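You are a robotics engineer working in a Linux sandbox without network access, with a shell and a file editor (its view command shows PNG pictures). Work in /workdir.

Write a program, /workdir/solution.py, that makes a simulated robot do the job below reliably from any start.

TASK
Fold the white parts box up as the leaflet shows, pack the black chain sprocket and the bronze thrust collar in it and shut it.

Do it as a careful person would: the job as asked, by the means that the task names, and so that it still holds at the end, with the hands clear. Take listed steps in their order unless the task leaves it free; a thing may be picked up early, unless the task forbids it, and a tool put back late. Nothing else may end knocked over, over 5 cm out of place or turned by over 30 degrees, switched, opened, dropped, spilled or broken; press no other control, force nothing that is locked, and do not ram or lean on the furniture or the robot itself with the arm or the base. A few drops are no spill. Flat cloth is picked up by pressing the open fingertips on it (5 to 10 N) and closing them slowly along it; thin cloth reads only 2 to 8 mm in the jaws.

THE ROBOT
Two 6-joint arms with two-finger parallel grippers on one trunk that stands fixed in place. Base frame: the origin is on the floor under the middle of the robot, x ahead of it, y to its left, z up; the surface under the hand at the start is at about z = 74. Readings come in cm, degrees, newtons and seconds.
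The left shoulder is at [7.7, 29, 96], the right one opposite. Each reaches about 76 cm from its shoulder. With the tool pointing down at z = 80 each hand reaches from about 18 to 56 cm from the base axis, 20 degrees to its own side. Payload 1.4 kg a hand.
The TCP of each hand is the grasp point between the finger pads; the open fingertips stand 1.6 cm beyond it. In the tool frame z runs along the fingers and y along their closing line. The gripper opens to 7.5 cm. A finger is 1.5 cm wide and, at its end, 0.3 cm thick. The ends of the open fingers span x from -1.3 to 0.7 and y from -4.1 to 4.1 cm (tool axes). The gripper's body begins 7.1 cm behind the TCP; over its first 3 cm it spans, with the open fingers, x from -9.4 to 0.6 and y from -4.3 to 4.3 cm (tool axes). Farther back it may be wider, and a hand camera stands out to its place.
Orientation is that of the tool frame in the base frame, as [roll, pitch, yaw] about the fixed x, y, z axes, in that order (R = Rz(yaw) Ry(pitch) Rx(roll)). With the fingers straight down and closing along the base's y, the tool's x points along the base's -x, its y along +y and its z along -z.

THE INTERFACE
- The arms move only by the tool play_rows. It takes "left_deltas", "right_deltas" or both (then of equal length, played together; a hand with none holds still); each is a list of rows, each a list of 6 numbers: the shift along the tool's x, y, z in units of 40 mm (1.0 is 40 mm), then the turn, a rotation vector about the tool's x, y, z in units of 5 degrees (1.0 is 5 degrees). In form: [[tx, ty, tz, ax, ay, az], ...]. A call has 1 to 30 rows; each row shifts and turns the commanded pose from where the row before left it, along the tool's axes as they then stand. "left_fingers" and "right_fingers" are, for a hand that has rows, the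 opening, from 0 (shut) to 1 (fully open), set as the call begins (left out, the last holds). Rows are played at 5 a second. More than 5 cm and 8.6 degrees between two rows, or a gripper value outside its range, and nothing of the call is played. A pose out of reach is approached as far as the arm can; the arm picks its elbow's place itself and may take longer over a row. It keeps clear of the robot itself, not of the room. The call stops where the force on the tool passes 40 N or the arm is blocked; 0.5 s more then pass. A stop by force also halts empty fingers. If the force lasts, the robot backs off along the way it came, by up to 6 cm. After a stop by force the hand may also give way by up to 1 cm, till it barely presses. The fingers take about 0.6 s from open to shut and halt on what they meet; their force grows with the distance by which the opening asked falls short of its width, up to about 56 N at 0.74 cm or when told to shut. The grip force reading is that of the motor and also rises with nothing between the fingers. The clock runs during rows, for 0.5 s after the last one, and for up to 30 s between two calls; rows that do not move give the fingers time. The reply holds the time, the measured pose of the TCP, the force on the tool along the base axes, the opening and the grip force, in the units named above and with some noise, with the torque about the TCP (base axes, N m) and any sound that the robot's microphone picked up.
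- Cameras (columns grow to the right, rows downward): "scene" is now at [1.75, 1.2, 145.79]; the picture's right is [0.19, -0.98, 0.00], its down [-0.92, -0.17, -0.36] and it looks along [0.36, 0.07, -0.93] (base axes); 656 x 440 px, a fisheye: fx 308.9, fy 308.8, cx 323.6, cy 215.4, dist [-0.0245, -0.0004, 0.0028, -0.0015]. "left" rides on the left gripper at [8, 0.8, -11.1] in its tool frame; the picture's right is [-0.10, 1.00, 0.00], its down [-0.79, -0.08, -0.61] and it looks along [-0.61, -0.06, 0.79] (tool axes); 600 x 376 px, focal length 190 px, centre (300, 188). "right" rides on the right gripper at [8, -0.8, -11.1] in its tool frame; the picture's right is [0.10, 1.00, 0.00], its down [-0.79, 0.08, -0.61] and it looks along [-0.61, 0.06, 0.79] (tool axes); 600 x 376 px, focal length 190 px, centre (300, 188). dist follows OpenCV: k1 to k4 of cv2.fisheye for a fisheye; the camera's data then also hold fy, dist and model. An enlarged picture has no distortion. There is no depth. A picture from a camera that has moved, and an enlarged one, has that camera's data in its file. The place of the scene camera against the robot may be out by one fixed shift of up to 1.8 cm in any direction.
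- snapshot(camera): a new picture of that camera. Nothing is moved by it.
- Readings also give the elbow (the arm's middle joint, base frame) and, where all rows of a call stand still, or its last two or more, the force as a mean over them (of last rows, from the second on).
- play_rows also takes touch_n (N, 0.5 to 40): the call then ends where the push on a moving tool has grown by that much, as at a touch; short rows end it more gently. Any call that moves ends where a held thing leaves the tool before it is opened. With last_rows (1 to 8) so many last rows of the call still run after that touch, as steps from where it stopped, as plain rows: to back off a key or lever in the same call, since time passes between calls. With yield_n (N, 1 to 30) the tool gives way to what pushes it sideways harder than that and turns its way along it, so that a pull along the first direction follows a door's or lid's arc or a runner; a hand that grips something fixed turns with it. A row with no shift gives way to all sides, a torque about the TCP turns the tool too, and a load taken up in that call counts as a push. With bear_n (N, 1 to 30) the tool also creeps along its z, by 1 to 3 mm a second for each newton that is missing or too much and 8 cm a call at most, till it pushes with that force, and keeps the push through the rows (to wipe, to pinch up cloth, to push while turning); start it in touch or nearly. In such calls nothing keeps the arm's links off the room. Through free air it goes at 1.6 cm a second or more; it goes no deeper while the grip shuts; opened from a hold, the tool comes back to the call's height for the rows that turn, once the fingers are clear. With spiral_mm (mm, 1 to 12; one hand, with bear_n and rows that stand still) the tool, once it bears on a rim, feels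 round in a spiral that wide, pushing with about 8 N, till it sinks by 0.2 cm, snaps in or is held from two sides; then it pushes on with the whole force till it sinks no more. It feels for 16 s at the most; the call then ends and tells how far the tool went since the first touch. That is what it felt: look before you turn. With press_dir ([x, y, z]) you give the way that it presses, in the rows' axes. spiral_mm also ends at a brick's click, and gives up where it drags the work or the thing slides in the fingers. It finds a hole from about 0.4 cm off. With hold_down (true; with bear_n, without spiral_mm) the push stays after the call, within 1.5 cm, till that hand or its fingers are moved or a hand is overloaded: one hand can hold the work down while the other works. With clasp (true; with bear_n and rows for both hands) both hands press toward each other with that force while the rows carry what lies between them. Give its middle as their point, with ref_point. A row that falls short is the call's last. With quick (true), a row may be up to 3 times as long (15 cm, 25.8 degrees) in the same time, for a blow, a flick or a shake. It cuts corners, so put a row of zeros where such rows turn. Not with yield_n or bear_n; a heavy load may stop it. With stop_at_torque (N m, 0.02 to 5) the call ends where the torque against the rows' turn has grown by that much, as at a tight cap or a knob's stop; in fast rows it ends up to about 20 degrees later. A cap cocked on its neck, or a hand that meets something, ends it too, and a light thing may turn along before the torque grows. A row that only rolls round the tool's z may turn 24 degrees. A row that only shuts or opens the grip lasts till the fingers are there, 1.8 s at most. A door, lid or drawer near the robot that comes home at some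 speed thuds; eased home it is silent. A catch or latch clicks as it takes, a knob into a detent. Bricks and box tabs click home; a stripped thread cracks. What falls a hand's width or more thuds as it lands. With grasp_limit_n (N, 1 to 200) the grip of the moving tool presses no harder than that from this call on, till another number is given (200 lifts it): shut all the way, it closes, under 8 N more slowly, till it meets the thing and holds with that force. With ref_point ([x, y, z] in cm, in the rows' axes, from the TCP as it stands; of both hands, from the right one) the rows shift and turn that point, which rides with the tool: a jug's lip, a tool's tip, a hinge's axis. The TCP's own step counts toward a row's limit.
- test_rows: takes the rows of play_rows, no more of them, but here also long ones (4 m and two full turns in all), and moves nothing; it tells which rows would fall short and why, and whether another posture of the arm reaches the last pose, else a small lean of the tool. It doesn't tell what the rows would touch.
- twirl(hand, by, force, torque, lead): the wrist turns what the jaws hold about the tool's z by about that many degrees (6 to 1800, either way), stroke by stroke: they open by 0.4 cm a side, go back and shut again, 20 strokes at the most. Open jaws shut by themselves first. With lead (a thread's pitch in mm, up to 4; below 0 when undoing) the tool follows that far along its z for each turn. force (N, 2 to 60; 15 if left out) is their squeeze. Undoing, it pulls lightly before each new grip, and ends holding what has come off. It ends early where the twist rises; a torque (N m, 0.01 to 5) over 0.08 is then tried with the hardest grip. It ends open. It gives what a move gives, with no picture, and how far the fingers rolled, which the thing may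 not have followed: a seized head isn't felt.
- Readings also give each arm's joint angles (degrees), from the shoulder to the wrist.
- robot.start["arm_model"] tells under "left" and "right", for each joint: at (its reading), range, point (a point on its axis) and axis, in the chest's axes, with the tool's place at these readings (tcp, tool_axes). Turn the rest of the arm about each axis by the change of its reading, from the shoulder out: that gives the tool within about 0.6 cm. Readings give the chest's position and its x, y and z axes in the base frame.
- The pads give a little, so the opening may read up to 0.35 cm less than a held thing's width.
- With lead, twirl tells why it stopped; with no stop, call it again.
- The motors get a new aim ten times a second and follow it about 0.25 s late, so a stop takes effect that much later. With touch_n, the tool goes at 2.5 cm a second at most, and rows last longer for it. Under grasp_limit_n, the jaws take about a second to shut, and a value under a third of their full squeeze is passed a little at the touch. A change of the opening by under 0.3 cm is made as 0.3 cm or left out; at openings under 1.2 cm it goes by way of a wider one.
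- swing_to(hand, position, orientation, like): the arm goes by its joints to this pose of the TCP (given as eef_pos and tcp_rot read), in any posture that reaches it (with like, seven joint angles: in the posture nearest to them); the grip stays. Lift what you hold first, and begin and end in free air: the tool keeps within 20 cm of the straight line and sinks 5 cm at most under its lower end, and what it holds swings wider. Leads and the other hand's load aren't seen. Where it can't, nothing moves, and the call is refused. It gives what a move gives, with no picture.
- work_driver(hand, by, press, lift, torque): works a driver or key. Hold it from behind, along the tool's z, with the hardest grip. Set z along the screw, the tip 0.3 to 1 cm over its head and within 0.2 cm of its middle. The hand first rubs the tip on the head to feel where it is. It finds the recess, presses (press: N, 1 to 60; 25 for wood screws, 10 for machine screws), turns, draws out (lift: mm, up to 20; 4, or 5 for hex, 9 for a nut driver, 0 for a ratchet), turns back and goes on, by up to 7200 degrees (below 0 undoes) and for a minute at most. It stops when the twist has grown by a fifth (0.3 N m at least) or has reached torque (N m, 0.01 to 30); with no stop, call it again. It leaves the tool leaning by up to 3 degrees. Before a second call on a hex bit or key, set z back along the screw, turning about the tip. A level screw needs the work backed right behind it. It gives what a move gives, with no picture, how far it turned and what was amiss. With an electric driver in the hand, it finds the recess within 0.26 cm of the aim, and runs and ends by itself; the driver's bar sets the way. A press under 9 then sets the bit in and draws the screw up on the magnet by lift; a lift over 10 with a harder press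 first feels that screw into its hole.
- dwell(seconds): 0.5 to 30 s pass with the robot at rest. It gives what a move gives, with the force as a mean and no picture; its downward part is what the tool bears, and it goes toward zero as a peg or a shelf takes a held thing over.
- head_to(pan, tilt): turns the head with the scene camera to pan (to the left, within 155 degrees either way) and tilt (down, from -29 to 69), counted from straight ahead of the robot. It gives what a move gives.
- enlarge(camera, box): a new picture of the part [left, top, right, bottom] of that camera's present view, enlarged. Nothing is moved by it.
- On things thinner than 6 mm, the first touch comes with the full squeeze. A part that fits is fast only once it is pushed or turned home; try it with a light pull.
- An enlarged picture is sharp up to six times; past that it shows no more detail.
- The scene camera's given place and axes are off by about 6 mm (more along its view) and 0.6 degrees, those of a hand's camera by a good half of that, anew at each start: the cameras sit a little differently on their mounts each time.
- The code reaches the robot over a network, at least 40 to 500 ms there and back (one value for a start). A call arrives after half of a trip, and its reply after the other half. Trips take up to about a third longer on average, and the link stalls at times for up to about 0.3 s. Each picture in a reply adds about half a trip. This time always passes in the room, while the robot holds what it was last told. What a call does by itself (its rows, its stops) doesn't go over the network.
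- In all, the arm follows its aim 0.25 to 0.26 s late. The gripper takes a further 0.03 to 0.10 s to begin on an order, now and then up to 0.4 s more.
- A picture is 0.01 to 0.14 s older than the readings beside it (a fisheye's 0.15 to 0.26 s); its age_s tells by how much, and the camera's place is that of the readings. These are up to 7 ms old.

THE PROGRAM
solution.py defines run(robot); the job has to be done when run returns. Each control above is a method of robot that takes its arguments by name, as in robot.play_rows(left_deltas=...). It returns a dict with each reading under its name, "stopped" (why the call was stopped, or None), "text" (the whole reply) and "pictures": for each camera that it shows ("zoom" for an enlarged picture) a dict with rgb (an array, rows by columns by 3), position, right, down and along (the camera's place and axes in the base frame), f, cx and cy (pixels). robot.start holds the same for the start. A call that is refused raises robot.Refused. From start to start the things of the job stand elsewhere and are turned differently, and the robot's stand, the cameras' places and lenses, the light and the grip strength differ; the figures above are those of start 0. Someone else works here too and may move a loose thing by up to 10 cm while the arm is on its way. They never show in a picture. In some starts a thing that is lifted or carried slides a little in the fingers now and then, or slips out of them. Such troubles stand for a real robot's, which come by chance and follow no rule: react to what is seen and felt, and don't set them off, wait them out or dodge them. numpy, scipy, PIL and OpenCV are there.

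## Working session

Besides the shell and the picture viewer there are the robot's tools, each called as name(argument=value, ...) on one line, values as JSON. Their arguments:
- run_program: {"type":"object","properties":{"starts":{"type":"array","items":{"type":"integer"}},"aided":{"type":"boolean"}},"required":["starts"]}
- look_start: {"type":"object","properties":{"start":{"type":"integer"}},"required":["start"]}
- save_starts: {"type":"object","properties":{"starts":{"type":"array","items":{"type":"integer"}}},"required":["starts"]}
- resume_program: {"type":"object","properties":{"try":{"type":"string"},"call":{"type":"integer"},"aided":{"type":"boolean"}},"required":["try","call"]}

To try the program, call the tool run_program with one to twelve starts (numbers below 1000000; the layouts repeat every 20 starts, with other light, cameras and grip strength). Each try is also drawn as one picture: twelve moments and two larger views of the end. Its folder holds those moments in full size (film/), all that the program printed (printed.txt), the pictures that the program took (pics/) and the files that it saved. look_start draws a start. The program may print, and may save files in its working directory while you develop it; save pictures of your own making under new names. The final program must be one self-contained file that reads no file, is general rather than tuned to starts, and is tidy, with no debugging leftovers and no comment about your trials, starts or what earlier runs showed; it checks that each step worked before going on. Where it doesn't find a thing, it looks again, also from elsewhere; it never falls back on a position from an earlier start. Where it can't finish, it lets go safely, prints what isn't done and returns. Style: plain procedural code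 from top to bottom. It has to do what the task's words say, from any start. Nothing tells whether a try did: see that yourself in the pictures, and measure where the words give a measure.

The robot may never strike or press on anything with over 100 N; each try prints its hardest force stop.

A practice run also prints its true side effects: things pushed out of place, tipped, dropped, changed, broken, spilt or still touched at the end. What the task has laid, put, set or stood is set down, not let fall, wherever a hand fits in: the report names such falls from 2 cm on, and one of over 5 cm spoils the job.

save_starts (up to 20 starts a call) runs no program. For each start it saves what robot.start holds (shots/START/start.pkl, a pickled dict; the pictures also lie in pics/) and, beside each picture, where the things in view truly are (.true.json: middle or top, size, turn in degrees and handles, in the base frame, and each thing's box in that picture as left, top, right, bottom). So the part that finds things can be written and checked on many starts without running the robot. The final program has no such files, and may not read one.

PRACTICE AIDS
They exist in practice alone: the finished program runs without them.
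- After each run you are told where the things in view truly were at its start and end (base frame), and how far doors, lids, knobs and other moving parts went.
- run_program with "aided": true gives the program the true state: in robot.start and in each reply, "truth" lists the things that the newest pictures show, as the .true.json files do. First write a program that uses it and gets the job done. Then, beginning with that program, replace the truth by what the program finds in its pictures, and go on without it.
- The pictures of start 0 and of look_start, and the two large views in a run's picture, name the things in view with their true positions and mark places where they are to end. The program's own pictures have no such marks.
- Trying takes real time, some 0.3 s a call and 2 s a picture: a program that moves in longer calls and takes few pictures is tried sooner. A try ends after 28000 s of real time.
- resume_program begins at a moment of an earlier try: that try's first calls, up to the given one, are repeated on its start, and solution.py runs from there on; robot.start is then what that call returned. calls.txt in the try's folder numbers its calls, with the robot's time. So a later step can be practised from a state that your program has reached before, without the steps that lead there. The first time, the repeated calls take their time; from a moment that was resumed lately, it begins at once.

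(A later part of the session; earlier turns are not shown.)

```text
truly, at the start (base frame, cm): white parts box middle [30.0, 4.0, 74.1], turned 19.0 degrees; black chain sprocket middle [55.1, -3.4, 74.8], turned -4.0 degrees; white parts box inside top [29.9, 4.1, 74.3], turned 19.0 degrees; bronze thrust collar middle [24.6, -20.1, 74.8], turned 82.0 degrees; white parts box inner wall middle [35.4, -11.7, 74.1], turned to -0.0 degrees (shut 90.0, open 0.0); white parts box wall top middle [34.4, -8.8, 74.1], turned to -0.0 degrees (shut 90.0, open 0.0); white parts box front wall middle [33.4, -5.9, 74.1], turned to -0.0 degrees (shut 90.0, open 0.0); white parts box left front ear middle [23.5, -9.1, 74.1], turned to -0.0 degrees (shut 90.0, open 0.0); white parts box back wall middle [26.6, 13.8, 74.1], turned to -0.0 degrees (shut 90.0, open 0.0); white parts box right front ear middle [43.1, -2.4, 74.1], turned to -0.0 degrees (shut 90.0, open 0.0); white parts box left back ear middle [16.8, 10.3, 74.1], turned to 0.0 degrees (shut 90.0, open 0.0); white parts box left side middle [20.1, 0.6, 74.1], turned to -0.0 degrees (shut 90.0, open 0.0); white parts box right back ear middle [36.5, 17.0, 74.1], turned to 0.0 degrees (shut 90.0, open 0.0); white parts box right side middle [39.8, 7.3, 74.1], turned to -0.0 degrees (shut 90.0, open 0.0); white parts box lid middle [23.4, 23.2, 74.1], turned to -0.0 degrees (shut 90.0, open 0.0); white parts box left lid wing middle [14.5, 20.5, 74.1], turned to 0.0 degrees (shut 90.0, open 0.0)
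truly, at the end (base frame, cm): white parts box middle [45.0, -2.1, 74.1], turned 13.0 degrees; black chain sprocket middle [42.5, -3.3, 75.1], turned 70.0 degrees; white parts box inside top [44.9, -1.9, 74.3], turned 13.0 degrees; bronze thrust collar middle [48.6, -4.4, 75.1], turned 156.0 degrees; box leaflet middle [60.8, 28.9, 87.3], turned -82.0 degrees; white parts box wall top middle [46.7, -9.2, 79.7], turned to 89.7 degrees (shut 90.0, open 0.0); white parts box front wall middle [46.8, -9.6, 76.9], turned to 89.5 degrees (shut 90.0, open 0.0); white parts box inner wall middle [46.6, -8.9, 76.9], turned to 89.6 degrees (shut 90.0, open 0.0); white parts box lid flap middle [46.5, -8.4, 77.0], turned to 86.3 degrees (shut 90.0, open 0.0); white parts box left side middle [37.5, -3.9, 76.9], turned to 89.8 degrees (shut 90.0, open 0.0); white parts box left lid wing middle [38.0, -3.3, 77.4], turned to 93.2 degrees (shut 90.0, open 0.0); white parts box left back ear middle [38.7, 4.0, 76.9], turned to 89.5 degrees (shut 90.0, open 0.0); white parts box back wall middle [43.2, 5.5, 76.9], turned to 87.8 degrees (shut 90.0, open 0.0); white parts box right back ear middle [47.9, 6.2, 76.9], turned to 89.5 degrees (shut 90.0, open 0.0); white parts box lid middle [44.8, -1.4, 79.5], turned to 93.5 degrees (shut 90.0, open 0.0)
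truly, parts that move: white parts box inner wall turns from 90 (shut) to 0 (open) degrees: -0 at the start, -0 to 135.2 on the way, 89.6 at the end; white parts box wall top turns from 90 (shut) to 0 (open) degrees: -0 at the start, -0.4 to 91.4 on the way, 89.7 at the end; white parts box front wall turns from 90 (shut) to 0 (open) degrees: -0 at the start, -0.1 to 90.6 on the way, 89.5 at the end; white parts box left front ear turns from 90 (shut) to 0 (open) degrees: -0 at the start, -0 to 146.1 on the way, 89.6 at the end; white parts box back wall turns from 90 (shut) to 0 (open) degrees: -0 at the start, -3.5 to 90.5 on the way, 87.8 at the end; white parts box right front ear turns from 90 (shut) to 0 (open) degrees: -0 at the start, -0 to 147 on the way, 89.6 at the end; white parts box left back ear turns from 90 (shut) to 0 (open) degrees: 0 at the start, 0 to 150.2 on the way, 89.5 at the end; white parts box left side turns from 90 (shut) to 0 (open) degrees: -0 at the start, -0 to 133.8 on the way, 89.8 at the end
The box is folded, packed and shut.

start 189: the program ran to its end; ended at 2796 s after 981 calls; force stops 0; side effects: none; picture: runs/115_start189/film.png
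truly, at the start (base frame, cm): white parts box middle [32.4, 17.6, 74.1], turned 30.0 degrees; black chain sprocket middle [61.4, -4.3, 74.8], turned 59.0 degrees; white parts box inside top [32.4, 17.7, 74.3], turned 30.0 degrees; bronze thrust collar middle [49.8, -3.9, 74.8], turned 116.0 degrees; white parts box right side middle [41.4, 22.8, 74.1], turned to -0.0 degrees (shut 90.0, open 0.0); white parts box back wall middle [27.2, 26.5, 74.1], turned to -0.0 degrees (shut 90.0, open 0.0); white parts box right back ear middle [36.2, 31.7, 74.1], turned to 0.0 degrees (shut 90.0, open 0.0); white parts box front wall middle [37.7, 8.6, 74.1], turned to -0.0 degrees (shut 90.0, open 0.0); white parts box left side middle [23.5, 12.3, 74.1], turned to -0.0 degrees (shut 90.0, open 0.0); white parts box right front ear middle [46.6, 14.0, 74.1], turned to -0.0 degrees (shut 90.0, open 0.0); white parts box left back ear middle [18.3, 21.1, 74.1], turned to 0.0 degrees (shut 90.0, open 0.0); white parts box wall top middle [39.3, 5.9, 74.1], turned to -0.0 degrees (shut 90.0, open 0.0); white parts box lid middle [22.2, 35.1, 74.1], turned to -0.0 degrees (shut 90.0, open 0.0); white parts box left front ear middle [28.7, 3.4, 74.1], turned to -0.0 degrees (shut 90.0, open 0.0); white parts box right lid wing middle [30.0, 40.1, 74.1], turned to 0.0 degrees (shut 90.0, open 0.0); white parts box inner wall middle [40.8, 3.3, 74.1], turned to -0.0 degrees (shut 90.0, open 0.0)
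truly, at the end (base frame, cm): white parts box middle [43.3, 19.1, 74.2], turned 0.0 degrees; black chain sprocket middle [33.5, -28.1, 74.8], turned 51.0 degrees; white parts box inside top [43.3, 19.3, 74.3], turned 0.0 degrees; bronze thrust collar middle [51.3, -20.2, 74.8], turned 96.0 degrees; white parts box lid flap middle [43.5, 39.3, 89.0], turned to 24.7 degrees (shut 90.0, open 0.0); white parts box left lid wing middle [34.1, 35.9, 80.7], turned to 0.7 degrees (shut 90.0, open 0.0); white parts box lid middle [43.4, 35.7, 80.4], turned to 61.3 degrees (shut 90.0, open 0.0); white parts box left back ear middle [38.6, 26.4, 77.0], turned to 90.8 degrees (shut 90.0, open 0.0); white parts box left side middle [35.6, 19.1, 76.9], turned to 88.8 degrees (shut 90.0, open 0.0); white parts box back wall middle [43.4, 29.5, 74.2], turned to -0.0 degrees (shut 90.0, open 0.0); white parts box right lid wing middle [52.7, 35.8, 80.7], turned to 0.1 degrees (shut 90.0, open 0.0); white parts box right back ear middle [48.2, 26.4, 77.0], turned to 88.7 degrees (shut 90.0, open 0.0); white parts box left front ear middle [38.5, 11.8, 77.0], turned to 89.6 degrees (shut 90.0, open 0.0); white parts box wall top middle [43.3, 11.7, 79.7], turned to 79.4 degrees (shut 90.0, open 0.0); white parts box inner wall middle [43.3, 12.1, 77.1], turned to 99.7 degrees (shut 90.0, open 0.0); white parts box right side middle [51.0, 19.0, 76.9], turned to 88.8 degrees (shut 90.0, open 0.0)
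truly, parts that move: white parts box right side turns from 90 (shut) to 0 (open) degrees: -0 at the start, -0 to 129.4 on the way, 88.8 at the end; white parts box back wall turns from 90 (shut) to 0 (open) degrees: -0 at the start, -1.4 to 7.4 on the way, -0 at the end; white parts box right back ear turns from 90 (shut) to 0 (open) degrees: 0 at the start, 0 to 151 on the way, 88.7 at the end; white parts box front wall turns from 90 (shut) to 0 (open) degrees: -0 at the start, -0.1 to 90.5 on the way, 89.6 at the end; white parts box left side turns from 90 (shut) to 0 (open) degrees: -0 at the start, -0 to 129 on the way, 88.8 at the end; white parts box right front ear turns from 90 (shut) to 0 (open) degrees: -0 at the start, -0 to 147.1 on the way, 89.6 at the end; white parts box left back ear turns from 90 (shut) to 0 (open) degrees: 0 at the start, 0 to 153.3 on the way, 90.8 at the end; white parts box wall top turns from 90 (shut) to 0 (open) degrees: -0 at the start, -0.2 to 80.3 on the way, 79.4 at the end
the right hand stopped short: stopped in row 3 (right hand): the held thing left the tool; the commanded pose is now the measured one; trying again
the left hand can't get there; trying again
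the back wall won't stay up; trying again
the back wall won't stay up; trying again
the back wall won't stay up; trying again
the back wall won't stay up; trying again
the back wall won't stay up; trying again
Stopped, because the back wall won't stay up. Not done: raising the back wall, folding a wing, folding a wing, folding the lid's flap, packing the parts, shutting the lid.

start 190: the program ran to its end; ended at 1251 s after 586 calls; force stops 3, the hardest at 40 N; side effects: none; picture: runs/115_start190/film.png
truly, at the start (base frame, cm): white parts box middle [40.4, 20.8, 74.1], turned 7.0 degrees; black chain sprocket middle [46.7, -24.2, 74.8], turned 79.0 degrees; white parts box inside top [40.4, 21.0, 74.3], turned 7.0 degrees; bronze thrust collar middle [60.4, -11.3, 74.8], turned -62.0 degrees; white parts box left side middle [30.1, 19.5, 74.1], turned to -0.0 degrees (shut 90.0, open 0.0); white parts box left front ear middle [31.4, 9.3, 74.1], turned to -0.0 degrees (shut 90.0, open 0.0); white parts box front wall middle [41.7, 10.5, 74.1], turned to -0.0 degrees (shut 90.0, open 0.0); white parts box wall top middle [42.1, 7.4, 74.1], turned to -0.0 degrees (shut 90.0, open 0.0); white parts box left back ear middle [28.8, 29.7, 74.1], turned to 0.0 degrees (shut 90.0, open 0.0); white parts box inner wall middle [42.5, 4.4, 74.1], turned to -0.0 degrees (shut 90.0, open 0.0); white parts box back wall middle [39.1, 31.2, 74.1], turned to -0.0 degrees (shut 90.0, open 0.0); white parts box right side middle [50.8, 22.1, 74.1], turned to -0.0 degrees (shut 90.0, open 0.0); white parts box right front ear middle [52.0, 11.9, 74.1], turned to -0.0 degrees (shut 90.0, open 0.0); white parts box left lid wing middle [28.6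, 40.1, 74.1], turned to 0.0 degrees (shut 90.0, open 0.0); white parts box right back ear middle [49.5, 32.3, 74.1], turned to 0.0 degrees (shut 90.0, open 0.0); white parts box lid middle [37.9, 41.0, 74.1], turned to 0.0 degrees (shut 90.0, open 0.0)
truly, at the end (base frame, cm): white parts box middle [43.0, -0.7, 74.1], turned 12.0 degrees; black chain sprocket middle [40.4, -1.8, 75.1], turned 131.0 degrees; white parts box inside top [43.0, -0.5, 74.3], turned 12.0 degrees; bronze thrust collar middle [46.7, -2.6, 75.1], turned 24.0 degrees; white parts box wall top middle [44.6, -7.9, 79.6], turned to 91.0 degrees (shut 90.0, open 0.0); white parts box left back ear middle [36.8, 5.5, 76.9], turned to 89.5 degrees (shut 90.0, open 0.0); white parts box front wall middle [44.7, -8.2, 76.9], turned to 89.5 degrees (shut 90.0, open 0.0); white parts box back wall middle [41.4, 6.9, 76.9], turned to 87.8 degrees (shut 90.0, open 0.0); white parts box inner wall middle [44.5, -7.5, 76.9], turned to 88.2 degrees (shut 90.0, open 0.0); white parts box lid flap middle [44.4, -7.0, 77.0], turned to 86.2 degrees (shut 90.0, open 0.0); white parts box left side middle [35.5, -2.3, 76.9], turned to 89.5 degrees (shut 90.0, open 0.0); white parts box right back ear middle [46.1, 7.5, 76.9], turned to 89.5 degrees (shut 90.0, open 0.0); white parts box left lid wing middle [36.0, -1.8, 77.4], turned to 93.5 degrees (shut 90.0, open 0.0); white parts box lid middle [42.9, 0.0, 79.5], turned to 93.6 degrees (shut 90.0, open 0.0)
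truly, parts that move: white parts box left side turns from 90 (shut) to 0 (open) degrees: -0 at the start, -0 to 130 on the way, 89.5 at the end; white parts box left front ear turns from 90 (shut) to 0 (open) degrees: -0 at the start, -0 to 146.6 on the way, 89.6 at the end; white parts box front wall turns from 90 (shut) to 0 (open) degrees: -0 at the start, -0.1 to 90.5 on the way, 89.5 at the end; white parts box wall top turns from 90 (shut) to 0 (open) degrees: -0 at the start, -0.3 to 92.6 on the way, 91 at the end; white parts box left back ear turns from 90 (shut) to 0 (open) degrees: 0 at the start, 0 to 149.7 on the way, 89.5 at the end; white parts box inner wall turns from 90 (shut) to 0 (open) degrees: -0 at the start, -0 to 135.6 on the way, 88.2 at the end; white parts box back wall turns from 90 (shut) to 0 (open) degrees: -0 at the start, -1.8 to 90.5 on the way, 87.8 at the end; white parts box right side turns from 90 (shut) to 0 (open) degrees: -0 at the start, -0 to 133.9 on the way, 89.9 at the end
The box is folded, packed and shut.

start 191: the program ran to its end; ended at 1336 s after 628 calls; force stops 0; side effects: none; picture: runs/115_start191/film.png
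truly, at the start (base frame, cm): white parts box middle [28.4, 18.3, 74.1], turned -17.0 degrees; black chain sprocket middle [36.8, -6.4, 74.8], turned 119.0 degrees; white parts box inside top [28.4, 18.4, 74.3], turned -17.0 degrees; bronze thrust collar middle [27.3, -12.2, 74.8], turned -147.0 degrees; white parts box back wall middle [31.5, 28.2, 74.1], turned to -0.0 degrees (shut 90.0, open 0.0); white parts box right back ear middle [41.4, 25.0, 74.1], turned to 0.0 degrees (shut 90.0, open 0.0); white parts box right side middle [38.3, 15.2, 74.1], turned to -0.0 degrees (shut 90.0, open 0.0); white parts box left back ear middle [21.5, 31.2, 74.1], turned to 0.0 degrees (shut 90.0, open 0.0); white parts box left side middle [18.4, 21.4, 74.1], turned to -0.0 degrees (shut 90.0, open 0.0); white parts box lid middle [34.5, 37.7, 74.1], turned to 0.0 degrees (shut 90.0, open 0.0); white parts box right lid wing middle [43.4, 35.2, 74.1], turned to 0.0 degrees (shut 90.0, open 0.0); white parts box front wall middle [25.3, 8.3, 74.1], turned to -0.0 degrees (shut 90.0, open 0.0); white parts box left lid wing middle [25.7, 40.8, 74.1], turned to 0.0 degrees (shut 90.0, open 0.0); white parts box right front ear middle [35.2, 5.4, 74.1], turned to -0.0 degrees (shut 90.0, open 0.0); white parts box wall top middle [24.3, 5.4, 74.1], turned to -0.0 degrees (shut 90.0, open 0.0); white parts box left front ear middle [15.4, 11.6, 74.1], turned to -0.0 degrees (shut 90.0, open 0.0)
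truly, at the end (base frame, cm): white parts box middle [35.3, -10.8, 74.1], turned -3.0 degrees; black chain sprocket middle [32.4, -11.6, 75.1], turned 168.0 degrees; white parts box inside top [35.3, -10.6, 74.3], turned -3.0 degrees; bronze thrust collar middle [38.0, -13.4, 75.1], turned -96.0 degrees; white parts box wall top middle [34.9, -18.1, 79.7], turned to 86.4 degrees (shut 90.0, open 0.0); white parts box front wall middle [34.9, -18.4, 76.9], turned to 89.5 degrees (shut 90.0, open 0.0); white parts box inner wall middle [34.9, -17.7, 77.0], turned to 92.8 degrees (shut 90.0, open 0.0); white parts box lid flap middle [35.0, -17.3, 76.8], turned to 85.4 degrees (shut 90.0, open 0.0); white parts box lid middle [35.4, -10.1, 79.4], turned to 94.4 degrees (shut 90.0, open 0.0); white parts box left side middle [27.7, -10.4, 76.9], turned to 89.9 degrees (shut 90.0, open 0.0); white parts box left lid wing middle [28.3, -9.9, 77.3], turned to 93.9 degrees (shut 90.0, open 0.0); white parts box right side middle [42.9, -11.2, 76.9], turned to 90.4 degrees (shut 90.0, open 0.0); white parts box right lid wing middle [42.6, -10.7, 77.2], turned to 88.2 degrees (shut 90.0, open 0.0); white parts box left back ear middle [31.0, -3.2, 76.9], turned to 89.5 degrees (shut 90.0, open 0.0); white parts box back wall middle [35.7, -3.0, 76.9], turned to 87.8 degrees (shut 90.0, open 0.0); white parts box right back ear middle [40.4, -3.7, 76.9], turned to 89.5 degrees (shut 90.0, open 0.0)
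truly, parts that move: white parts box back wall turns from 90 (shut) to 0 (open) degrees: -0 at the start, -7 to 90.5 on the way, 87.8 at the end; white parts box right back ear turns from 90 (shut) to 0 (open) degrees: 0 at the start, 0 to 151 on the way, 89.5 at the end; white parts box right side turns from 90 (shut) to 0 (open) degrees: -0 at the start, -0 to 131.8 on the way, 90.4 at the end; white parts box left back ear turns from 90 (shut) to 0 (open) degrees: 0 at the start, 0 to 148.8 on the way, 89.5 at the end; white parts box left side turns from 90 (shut) to 0 (open) degrees: -0 at the start, -0 to 128.9 on the way, 89.9 at the end; white parts box lid turns from 90 (shut) to 0 (open) degrees: 0 at the start, -0.2 to 94.4 on the way, 94.4 at the end; white parts box right lid wing turns from 90 (shut) to 0 (open) degrees: 0 at the start, 0 to 148.1 on the way, 88.2 at the end; white parts box front wall turns from 90 (shut) to 0 (open) degrees: -0 at the start, -0.2 to 90.5 on the way, 89.5 at the end
the left hand can't get there; trying again
The box is folded, packed and shut.
```

```bash
cd /workdir; ls runs/115_start189 runs/115_start189/film; ls runs/115_start189/pics | grep png | tr '\n' ' ' | cut -c1-2500; echo; grep -n "" runs/115_start189/calls.txt | sed -n '1,3p'; grep -n "stop\|reach" runs/115_start189/calls.txt | cut -c1-200 | head -20
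```

```text
runs/115_start189:
calls.txt
film
film.png
pics
printed.txt
solution.py

runs/115_start189/film:
00_0s.png
01_97s.png
02_178s.png
03_443s.png
04_765s.png
05_1081s.png
06_1414s.png
07_1780s.png
08_2029s.png
09_2279s.png
10_2532s.png
11_2796s.png
000_left.png 000_right.png 000_scene.png 004_scene.png 006_scene.png 008_left.png 011_left.png 013_left.png 016_left.png 020_right.png 023_right.png 025_right.png 028_right.png 033_right.png 037_right.png 069_scene.png 071_scene.png 074_right.png 077_right.png 1000_left.png 1017_left.png 1035_left.png 107_left.png 115_left.png 118_left.png 126_left.png 128_left.png 143_left.png 145_left.png 159_left.png 175_left.png 191_left.png 203_left.png 205_left.png 212_left.png 214_left.png 226_left.png 240_left.png 255_left.png 267_left.png 279_left.png 282_right.png 299_right.png 303_left.png 309_left.png 314_right.png 331_right.png 334_left.png 341_left.png 344_left.png 361_left.png 363_left.png 381_left.png 383_left.png 389_left.png 392_right.png 395_left.png 478_scene.png 480_scene.png 482_right.png 485_left.png 523_left.png 536_left.png 538_left.png 544_left.png 546_left.png 564_left.png 582_left.png 600_left.png 620_scene.png 622_scene.png 625_left.png 643_left.png 647_left.png 665_left.png 669_left.png 687_left.png 704_left.png 722_left.png 742_scene.png 744_scene.png 747_left.png 765_left.png 783_left.png 800_left.png 820_scene.png 822_scene.png 825_left.png 843_left.png 861_left.png 878_left.png 898_scene.png 900_scene.png 903_left.png 921_left.png 939_left.png 956_left.png 975_scene.png 977_scene.png 979_scene.png 982_left.png 

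1:1 1.4 s swing_to
2:2 3.3 s swing_to
3:3 4.9 s head_to
```

View /workdir/runs/115_start189/film.png

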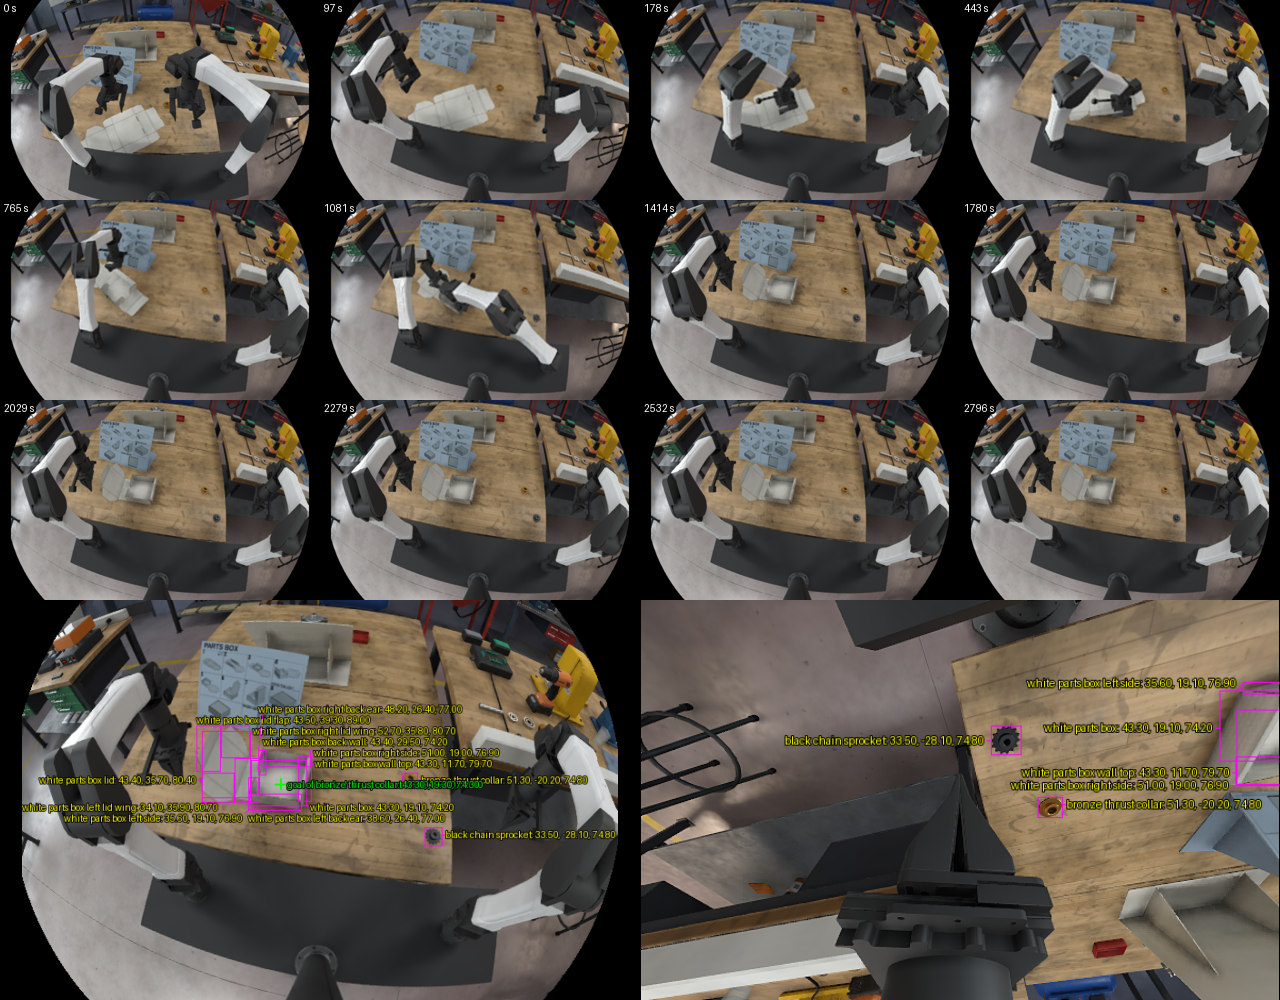

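View /workdir/runs/115_start182/film.png

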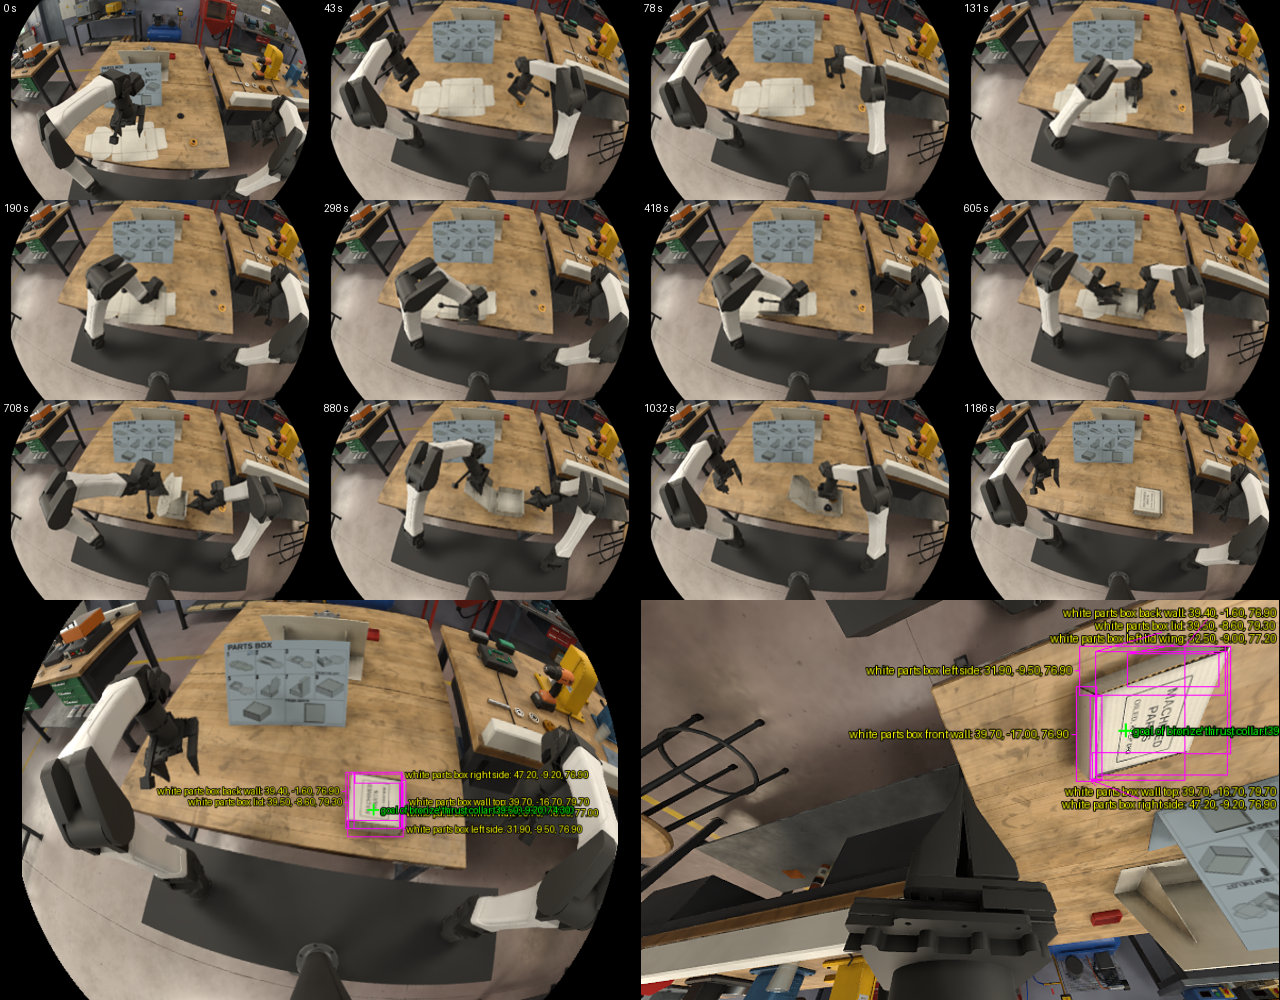

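```bash
cd /workdir; cmp solution.py tmp/final_115.py && echo same; wc -l solution.py; ls src; ls runs | tail -15
```

```text
same
1988 solution.py
a_arm.py
b_box.py
c_motion.py
d_vision.py
e_plan.py
f_look.py
g_fold.py
h_two.py
i_rise.py
k_pack.py
l_lid.py
m_steps.py
n_main.py
z_run.py
114_start161
114_start165
114_start168
115_start180
115_start181
115_start182
115_start183
115_start184
115_start185
115_start186
115_start187
115_start188
115_start189
115_start190
115_start191
```

```bash
cd /workdir; cat runs/115_start189/printed.txt | head -60; ls runs/115_start189/pics | sed -n 1,200p | tr '\n' ' '
```

```text
the right hand stopped short: stopped in row 3 (right hand): the held thing left the tool; the commanded pose is now the measured one; trying again
the left hand can't get there; trying again
the back wall won't stay up; trying again
the back wall won't stay up; trying again
the back wall won't stay up; trying again
the back wall won't stay up; trying again
the back wall won't stay up; trying again
Stopped, because the back wall won't stay up. Not done: raising the back wall, folding a wing, folding a wing, folding the lid's flap, packing the parts, shutting the lid.
000_left.json 000_left.png 000_right.json 000_right.png 000_scene.json 000_scene.png 004_scene.json 004_scene.png 006_scene.json 006_scene.png 008_left.json 008_left.png 011_left.json 011_left.png 013_left.json 013_left.png 016_left.json 016_left.png 020_right.json 020_right.png 023_right.json 023_right.png 025_right.json 025_right.png 028_right.json 028_right.png 033_right.json 033_right.png 037_right.json 037_right.png 069_scene.json 069_scene.png 071_scene.json 071_scene.png 074_right.json 074_right.png 077_right.json 077_right.png 1000_left.json 1000_left.png 1017_left.json 1017_left.png 1035_left.json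 1035_left.png 107_left.json 107_left.png 115_left.json 115_left.png 118_left.json 118_left.png 126_left.json 126_left.png 128_left.json 128_left.png 143_left.json 143_left.png 145_left.json 145_left.png 159_left.json 159_left.png 175_left.json 175_left.png 191_left.json 191_left.png 203_left.json 203_left.png 205_left.json 205_left.png 212_left.json 212_left.png 214_left.json 214_left.png 226_left.json 226_left.png 240_left.json 240_left.png 255_left.json 255_left.png 267_left.json 267_left.png 279_left.json 279_left.png 282_right.json 282_right.png 299_right.json 299_right.png 303_left.json 303_left.png 309_left.json 309_left.png 314_right.json 314_right.png 331_right.json 331_right.png 334_left.json 334_left.png 341_left.json 341_left.png 344_left.json 344_left.png 361_left.json 361_left.png 363_left.json 363_left.png 381_left.json 381_left.png 383_left.json 383_left.png 389_left.json 389_left.png 392_right.json 392_right.png 395_left.json 395_left.png 478_scene.json 478_scene.png 480_scene.json 480_scene.png 482_right.json 482_right.png 485_left.json 485_left.png 523_left.json 523_left.png 536_left.json 536_left.png 538_left.json 538_left.png 544_left.json 544_left.png 546_left.json 546_left.png 564_left.json 564_left.png 582_left.json 582_left.png 600_left.json 600_left.png 620_scene.json 620_scene.png 622_scene.json 622_scene.png 625_left.json 625_left.png 643_left.json 643_left.png 647_left.json 647_left.png 665_left.json 665_left.png 669_left.json 669_left.png 687_left.json 687_left.png 704_left.json 704_left.png 722_left.json 722_left.png 742_scene.json 742_scene.png 744_scene.json 744_scene.png 747_left.json 747_left.png 765_left.json 765_left.png 783_left.json 783_left.png 800_left.json 800_left.png 820_scene.json 820_scene.png 822_scene.json 822_scene.png 825_left.json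 825_left.png 843_left.json 843_left.png 861_left.json 861_left.png 878_left.json 878_left.png 898_scene.json 898_scene.png 900_scene.json 900_scene.png 903_left.json 903_left.png 921_left.json 921_left.png 939_left.json 939_left.png 956_left.json 956_left.png 975_scene.json 975_scene.png 977_scene.json 977_scene.png 979_scene.json 979_scene.png 
```

```bash
cd /workdir; cat src/i_rise.py; grep -n "doubt" src/*.py
```

```text
# ---------------------------------------------------------------- raising the back wall, folding the wings and the flap

LID_RESTS = {"back": 42, "lid": 13}  # about where the raised lid springs back to
PUSH_AT = 6.2  # how far from its hinge the lid is pushed
# The angles of the back wall and the lid, the tool's lean and its opening, and where it pushes.
BACK_PATH = np.linspace((15, 8, -55, 0, 10.5), (90, 24, -42, 0, 12), 7)
WING_START, WING_END = 22, 165
WING_LEAST = 91  # the wings have to lean in a little, or they land on the side walls
FLAP_BENT = np.array([35, 0, 105])  # the angles of the back wall, the lid and its flap as that is overbent
FLAP_LEAST = 50  # the flap is left springy: by pressing on the front wall it keeps the lid shut


def facing_lid(side, near):
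    """A pose over the box from where the camera sees the raised lid and the wing on one side; near is the robot's."""
    u, v, height, heading, lean, towards = (4, 7, 17, 90, 30, 55) if side == near else (-7, 9, 15, 45, 10, 30)
    return np.array([u * near, v, height]), pointing(90 - heading * near, lean, 90 - towards * near)


def doubt_lid(edge=None, most=0):
    """Notes that the raised lid may have settled elsewhere, and one of its edges at any angle up to this."""
    S.doubt = {"back": (0, 66), "lid": (-3, 36), **({edge: (-6, most)} if edge else {})}
    loosen(POSE, [0.75, 0.75, 0.03])


def tilted(way, point, lean):
    """A pose of the hand at the lid, which also leans towards the robot to spare its wrist."""
    return point + 1.2 * pointing(way.heading)[:, 0], leaning(way, lean) @ spin(1, -0.2 - 0.007 * abs(lean))


def by_flap(way, back, lid, flap, radius=2.6):
    """The pose with the fingers along the lid's flap."""
    point = on_panel("flap", [0, 27.49 + radius, 0], {"back": back, "lid": lid, "flap": flap})[0]
    return tilted(way, point, back + lid + flap - 90)


def under_lid(way, v, height):
    return tilted(way, np.array([0, v, height]), BACK_PATH[0][2])


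def on_lid(way, back, lid, lean, opening=OPEN, radius=PUSH_AT):
    """The pose with the inner fingertip on the lid's outer face."""
    point = on_panel("lid", [0, 13.14 + radius, -HALF_CARD - 0.15], {"back": back, "lid": lid})[0]
    return tilted(way, point + slope(way, lean) * opening / 2, lean)


def ways_at_lid(list_poses):
    """Each way to take a list of poses at the lid while the other hand holds the box by its front wall."""
    ways = []
    for arm, near, turn in product(S.arms.values(), (1, -1), (0, 20)):
        way = SimpleNamespace(arm=arm, name="lid", heading=90 - 90 * near, out=np.array([0, 1.0, 0]))
        way.front = partial(at_front, 90 - turn * near, u=1.2 * near)
        way.ready, way.hold = tilted(way, [0, 25, OVER_LID], 0), way.front()
        poses, holds = list_poses(way)
        holds = [over(way.hold)] + [way.hold] * (len(poses) - len(holds)) + holds
        way.poses = [(arm, [way.ready] + poses, 6), (other(arm), holds, 0)]
        ways.append(way)
    return ways


def poses_to_raise(way):
    return [under_lid(way, 34, 1), under_lid(way, 28, 12)] + [on_lid(way, *state) for state in BACK_PATH[::2]], []


def push_back_up(way):
    """Slides the shut fingers under the lid by its tipped flap, pushes the back wall upright and holds it so."""
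    arm, (_, v, height) = way.arm, on_panel("flap", [0, 32.2, 0], {})[0]
    low = np.clip(height - 5, 0.8, 8)
    travel(arm, *under_lid(way, v + 4, 12), 0)
    hold_blank(way)
    doubt_lid()
    assume(LID_RESTS, list(LID_RESTS.values()))
    move(arm, [under_lid(way, v + 3, low + 1.5)])
    move(arm, [under_lid(way, v + 2, low), under_lid(way, v - 2.5, low), on_lid(way, *BACK_PATH[0])], speed=4)
    move(arm, [on_lid(way, *state) for state in BACK_PATH], speed=6)
    move(arm, [on_lid(way, *BACK_PATH[-1])], rows=HOLD_ROWS + 6)
    move(arm, [on_lid(way, *state) for state in BACK_PATH[:1:-1]] + [under_lid(way, 28, 12)])
    release_blank(way)


def raise_back(ways):
    """Raises the back wall with the lid until it stays about half way up."""
    for _ in range(4):
        mend_ears()
        if not lid_up():
            fold_flap(ways_to_fold("flap", low_only=True), 15, 60)
        way = arrive(ways)
        if angle("back") > 33:
            return
        push_back_up(way)
    raise Failed("the back wall won't stay up")


def on_wing(way, degrees, up=0, creases=LID_RESTS):
    """The pose with the fingers astride the wing's far corner, slanting so that they fit between it and the lid."""
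    s = way.name[1]
    point, turn = on_panel(way.name, [s * 10.7, 23.9, 0], {way.name: degrees, **creases})
    R = turn @ spin(2, -0.3 * s) @ [[-s, 0, 0], [0, 0, -1], [0, -s, 0]]
    return point - up * R[:, 2], R


def ways_to_wing(side):
    ways = []
    for arm, near, heading in product(S.arms.values(), (1, -1), (70, 90, 110)):
        way = SimpleNamespace(arm=arm, name=("wing", side), ready=facing_lid(side, near), hold=at_front(heading))
        poses = [on_wing(way, WING_START, up, {"back": 38, "lid": 11}) for up in (0, 5)]
        poses += [on_wing(way, x) for x in np.linspace(70, WING_END, 3)] + [on_wing(way, KEPT * WING_END, 5)]
        way.poses = [(arm, poses + [way.ready], 4.5), (other(arm), [way.hold] * 6 + [at_front(heading, -20, 9)], 0)]
        ways.append(way)
    return ways


def turn_wing(way, end):
    """Turns a wing in by its far corner and holds it overbent."""
    arm, start, rest = way.arm, max(angle(way.name), WING_START), KEPT * end
    travel(arm, *on_wing(way, start, 5, {}), 6 if start < 60 else 4)
    hold_blank(way)
    move(arm, [on_wing(way, start, 0, {})], speed=6)
    move(arm, [on_wing(way, start, 0, {})], opening=0, rows=5, grasp_limit_n=45)
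    doubt_lid(way.name, 114)
    move(arm, [on_wing(way, x) for x in arc(start, end, 7.5)], turn_speed=40)
    move(arm, [on_wing(way, end)], rows=HOLD_ROWS + 6)
    move(arm, [on_wing(way, x) for x in arc(end, rest, 7.5)], turn_speed=40)
    move(arm, [on_wing(way, rest)], opening=3.5, rows=2)
    move(arm, [on_wing(way, rest, 5)])
    release_blank(way)
    assume([way.name, "flap"], [rest, 0])  # the gripper has pushed the flap straight


def fold_wing(ways):
    """Turns a wing of the raised lid in until it stays a little more than square to it."""
    name = ways[0].name
    for more in (0, 5, 10, 10, 10):
        way = arrive(ways)
        if angle(name) > WING_LEAST:
            return
        turn_wing(way, WING_END + more)
    raise Failed(f"the {name} won't stay in")


def poses_to_bend(way):
    return [by_flap(way, *LID_RESTS.values(), 15, 7), by_flap(way, *FLAP_BENT), by_flap(way, 40, 4, 60, 7)], []


def bend_flap(ways):
    """Takes the raised lid's flap by its end and overbends it until it stays bent in."""
    for more in (0, 8, 16, 16):
        way = arrive(ways)
        arm, start = way.arm, np.array([angle(name) for name in ("back", "lid", "flap")])
        if start[2] > FLAP_LEAST:
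            return
        end, rest = FLAP_BENT + [-more / 2, 0, more], np.array([42, 4, KEPT * (FLAP_BENT[2] + more)])
        travel(arm, *by_flap(way, *start, 7), 6)
        hold_blank(way)
        move(arm, [by_flap(way, *start)], speed=6)
        move(arm, [by_flap(way, *start)], opening=0, rows=5, grasp_limit_n=45)
        doubt_lid("flap", 75)
        move(arm, [by_flap(way, *x) for x in np.linspace(start, end, 12)])
        move(arm, [by_flap(way, *end)], rows=HOLD_ROWS)
        move(arm, [by_flap(way, *x) for x in np.linspace(end, rest, 6)])
        move(arm, [by_flap(way, *rest)], opening=4, rows=2)
        move(arm, [by_flap(way, *rest, 7)])
        release_blank(way)
        assume(("back", "lid", "flap"), rest)
    raise Failed("the lid's flap won't stay bent")
src/d_vision.py:108:def edges_in_view(view, x, doubtful=()):
src/d_vision.py:109:    """The rims that should show as steps from white to dark, but for those that doubtful creases move."""
src/d_vision.py:130:    clear = ~hidden & ~covered & ~MOVES[:, [NAMES.index(name) for name in doubtful]].any(1)[EDGE_PANEL]
src/d_vision.py:159:def fit(view, x, prior, covariance, reaches, doubtful=()):
src/d_vision.py:163:        edges = edges_in_view(view, x, doubtful)
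src/d_vision.py:216:def search_pose(view, x, shift, turn, step, doubtful=()):
src/d_vision.py:218:    edges, (eye, axes, _) = edges_in_view(view, x, doubtful), camera_pose(view, x)
src/d_vision.py:282:    """Updates the estimate from a picture; creases gives ranges for those whose angles are in doubt."""
src/e_plan.py:103:        S.doubt = {**S.doubt, ("side", int(np.sign(way.hold[0][0]))): (30, 96)}
src/e_plan.py:156:        last = S.way if S.doubt and any(way is S.way for way in ways) else None
src/f_look.py:80:        S.x = search_pose(view, S.x, shift, turn, 1.4, S.doubt)
src/f_look.py:82:        if see(view, S.doubt):
src/f_look.py:83:            S.doubt, S.way = {name: (angle(name) - 15, angle(name) + 15) for name in S.doubt}, None
src/f_look.py:116:    """Finds the box and the angles of the creases in doubt with this hand's camera, if need be from higher up."""
src/f_look.py:117:    aim, seen = arm.aim, see(picture(arm.hand), S.doubt)
src/f_look.py:120:        seen = see(picture(arm.hand), S.doubt)
src/f_look.py:124:    S.doubt = {}
src/f_look.py:146:    S.safe_height, S.next_steps, S.parts, S.doubt, S.way, S.heard = 8, [], [], {}, None, ""
src/g_fold.py:128:        S.doubt = {name: (0, 120)}
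src/h_two.py:74:    S.doubt = {name: (0, 115)}
src/h_two.py:106:            S.doubt = {**S.doubt, ear: (60, 100)}
src/h_two.py:222:    S.doubt, S.safe_height = {"front": (0, 92), "inner": (0, 88)}, 11
src/h_two.py:246:    S.doubt, S.safe_height = dict.fromkeys(BACK_EARS, (60, 100)), 8
src/i_rise.py:21:def doubt_lid(edge=None, most=0):
src/i_rise.py:23:    S.doubt = {"back": (0, 66), "lid": (-3, 36), **({edge: (-6, most)} if edge else {})}
src/i_rise.py:72:    doubt_lid()
src/i_rise.py:121:    doubt_lid(way.name, 114)
src/i_rise.py:158:        doubt_lid("flap", 75)
src/l_lid.py:32:    """Looks at the lid with the other hand's camera, these creases being in doubt. Gives its slope."""
src/l_lid.py:50:    S.doubt, S.safe_height = {"back": (24, 90), "lid": (0, 96)}, 20
src/l_lid.py:107:    S.doubt, S.safe_height = {}, 11
```

```bash
cd /workdir; python3 -c "
from PIL import Image
n=['485','523','536','538','544','546','564','582','600']
im=Image.new('RGB',(1800,1128))
for i,k in enumerate(n):
    im.paste(Image.open(f'runs/115_start189/pics/{k}_left.png').convert('RGB'),((i%3)*600,(i//3)*376))
im.save('tmp/m189.png')
"; sed -n 515,625p runs/115_start189/calls.txt | cut -c1-170
```

```text
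515 1273.4 s play_rows
516 1278.4 s play_rows
517 1280.1 s play_rows
518 1281.7 s play_rows
519 1286.2 s play_rows
520 1288.3 s play_rows
521 1291.6 s play_rows
522 1293.5 s play_rows
523 1294.0 s snapshot
524 1302.6 s play_rows
525 1304.6 s play_rows
526 1309.0 s play_rows
527 1310.7 s play_rows
528 1312.9 s play_rows
529 1314.5 s play_rows
530 1318.8 s play_rows
531 1325.0 s play_rows
532 1331.7 s play_rows
533 1336.8 s play_rows
534 1338.4 s play_rows
535 1340.0 s play_rows
536 1344.4 s play_rows
537 1346.5 s play_rows
538 1349.7 s play_rows
539 1351.5 s play_rows
540 1352.0 s snapshot
541 1360.8 s play_rows
542 1362.9 s play_rows
543 1367.3 s play_rows
544 1369.0 s play_rows
545 1371.2 s play_rows
546 1372.9 s play_rows
547 1377.2 s play_rows
548 1383.6 s play_rows
549 1390.4 s play_rows
550 1395.4 s play_rows
551 1397.0 s play_rows
552 1398.8 s play_rows
553 1403.2 s play_rows
554 1405.2 s play_rows
555 1408.5 s play_rows
556 1410.0 s swing_to
557 1411.9 s swing_to
558 1413.4 s head_to
559 1413.9 s snapshot
560 1421.1 s head_to
561 1421.6 s snapshot
562 1425.1 s play_rows
563 1427.4 s play_rows
564 1427.9 s snapshot
565 1435.0 s play_rows
566 1439.7 s play_rows
567 1441.4 s play_rows
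568 1443.6 s play_rows
569 1447.0 s play_rows
570 1450.7 s play_rows
571 1454.5 s play_rows
572 1460.5 s play_rows
573 1464.0 s play_rows
574 1465.6 s play_rows
575 1467.6 s play_rows
576 1469.3 s play_rows
577 1471.1 s play_rows
578 1475.7 s play_rows
579 1478.0 s play_rows
580 1481.0 s play_rows
581 1483.3 s play_rows
582 1483.8 s snapshot
583 1486.8 s play_rows
584 1491.2 s play_rows
585 1493.7 s play_rows
586 1494.2 s snapshot
587 1499.0 s play_rows
588 1500.7 s play_rows
589 1502.9 s play_rows
590 1506.5 s play_rows
591 1510.0 s play_rows
592 1513.8 s play_rows
593 1519.9 s play_rows
594 1523.2 s play_rows
595 1524.8 s play_rows
596 1526.9 s play_rows
597 1528.5 s play_rows
598 1530.2 s play_rows
599 1534.4 s play_rows
600 1536.9 s play_rows
601 1540.0 s play_rows
602 1542.4 s play_rows
603 1543.0 s snapshot
604 1546.0 s play_rows
605 1548.8 s play_rows
606 1550.3 s play_rows
607 1550.8 s snapshot
608 1554.3 s play_rows
609 1556.3 s play_rows
610 1560.7 s play_rows
611 1562.4 s play_rows
612 1564.7 s play_rows
613 1566.4 s play_rows
614 1570.5 s play_rows
615 1576.7 s play_rows
616 1583.4 s play_rows
617 1588.5 s play_rows
618 1590.1 s play_rows
619 1591.8 s play_rows
620 1596.2 s play_rows
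621 1598.2 s play_rows
622 1601.5 s play_rows
623 1603.4 s play_rows
624 1603.9 s snapshot
625 1612.0 s play_rows
```

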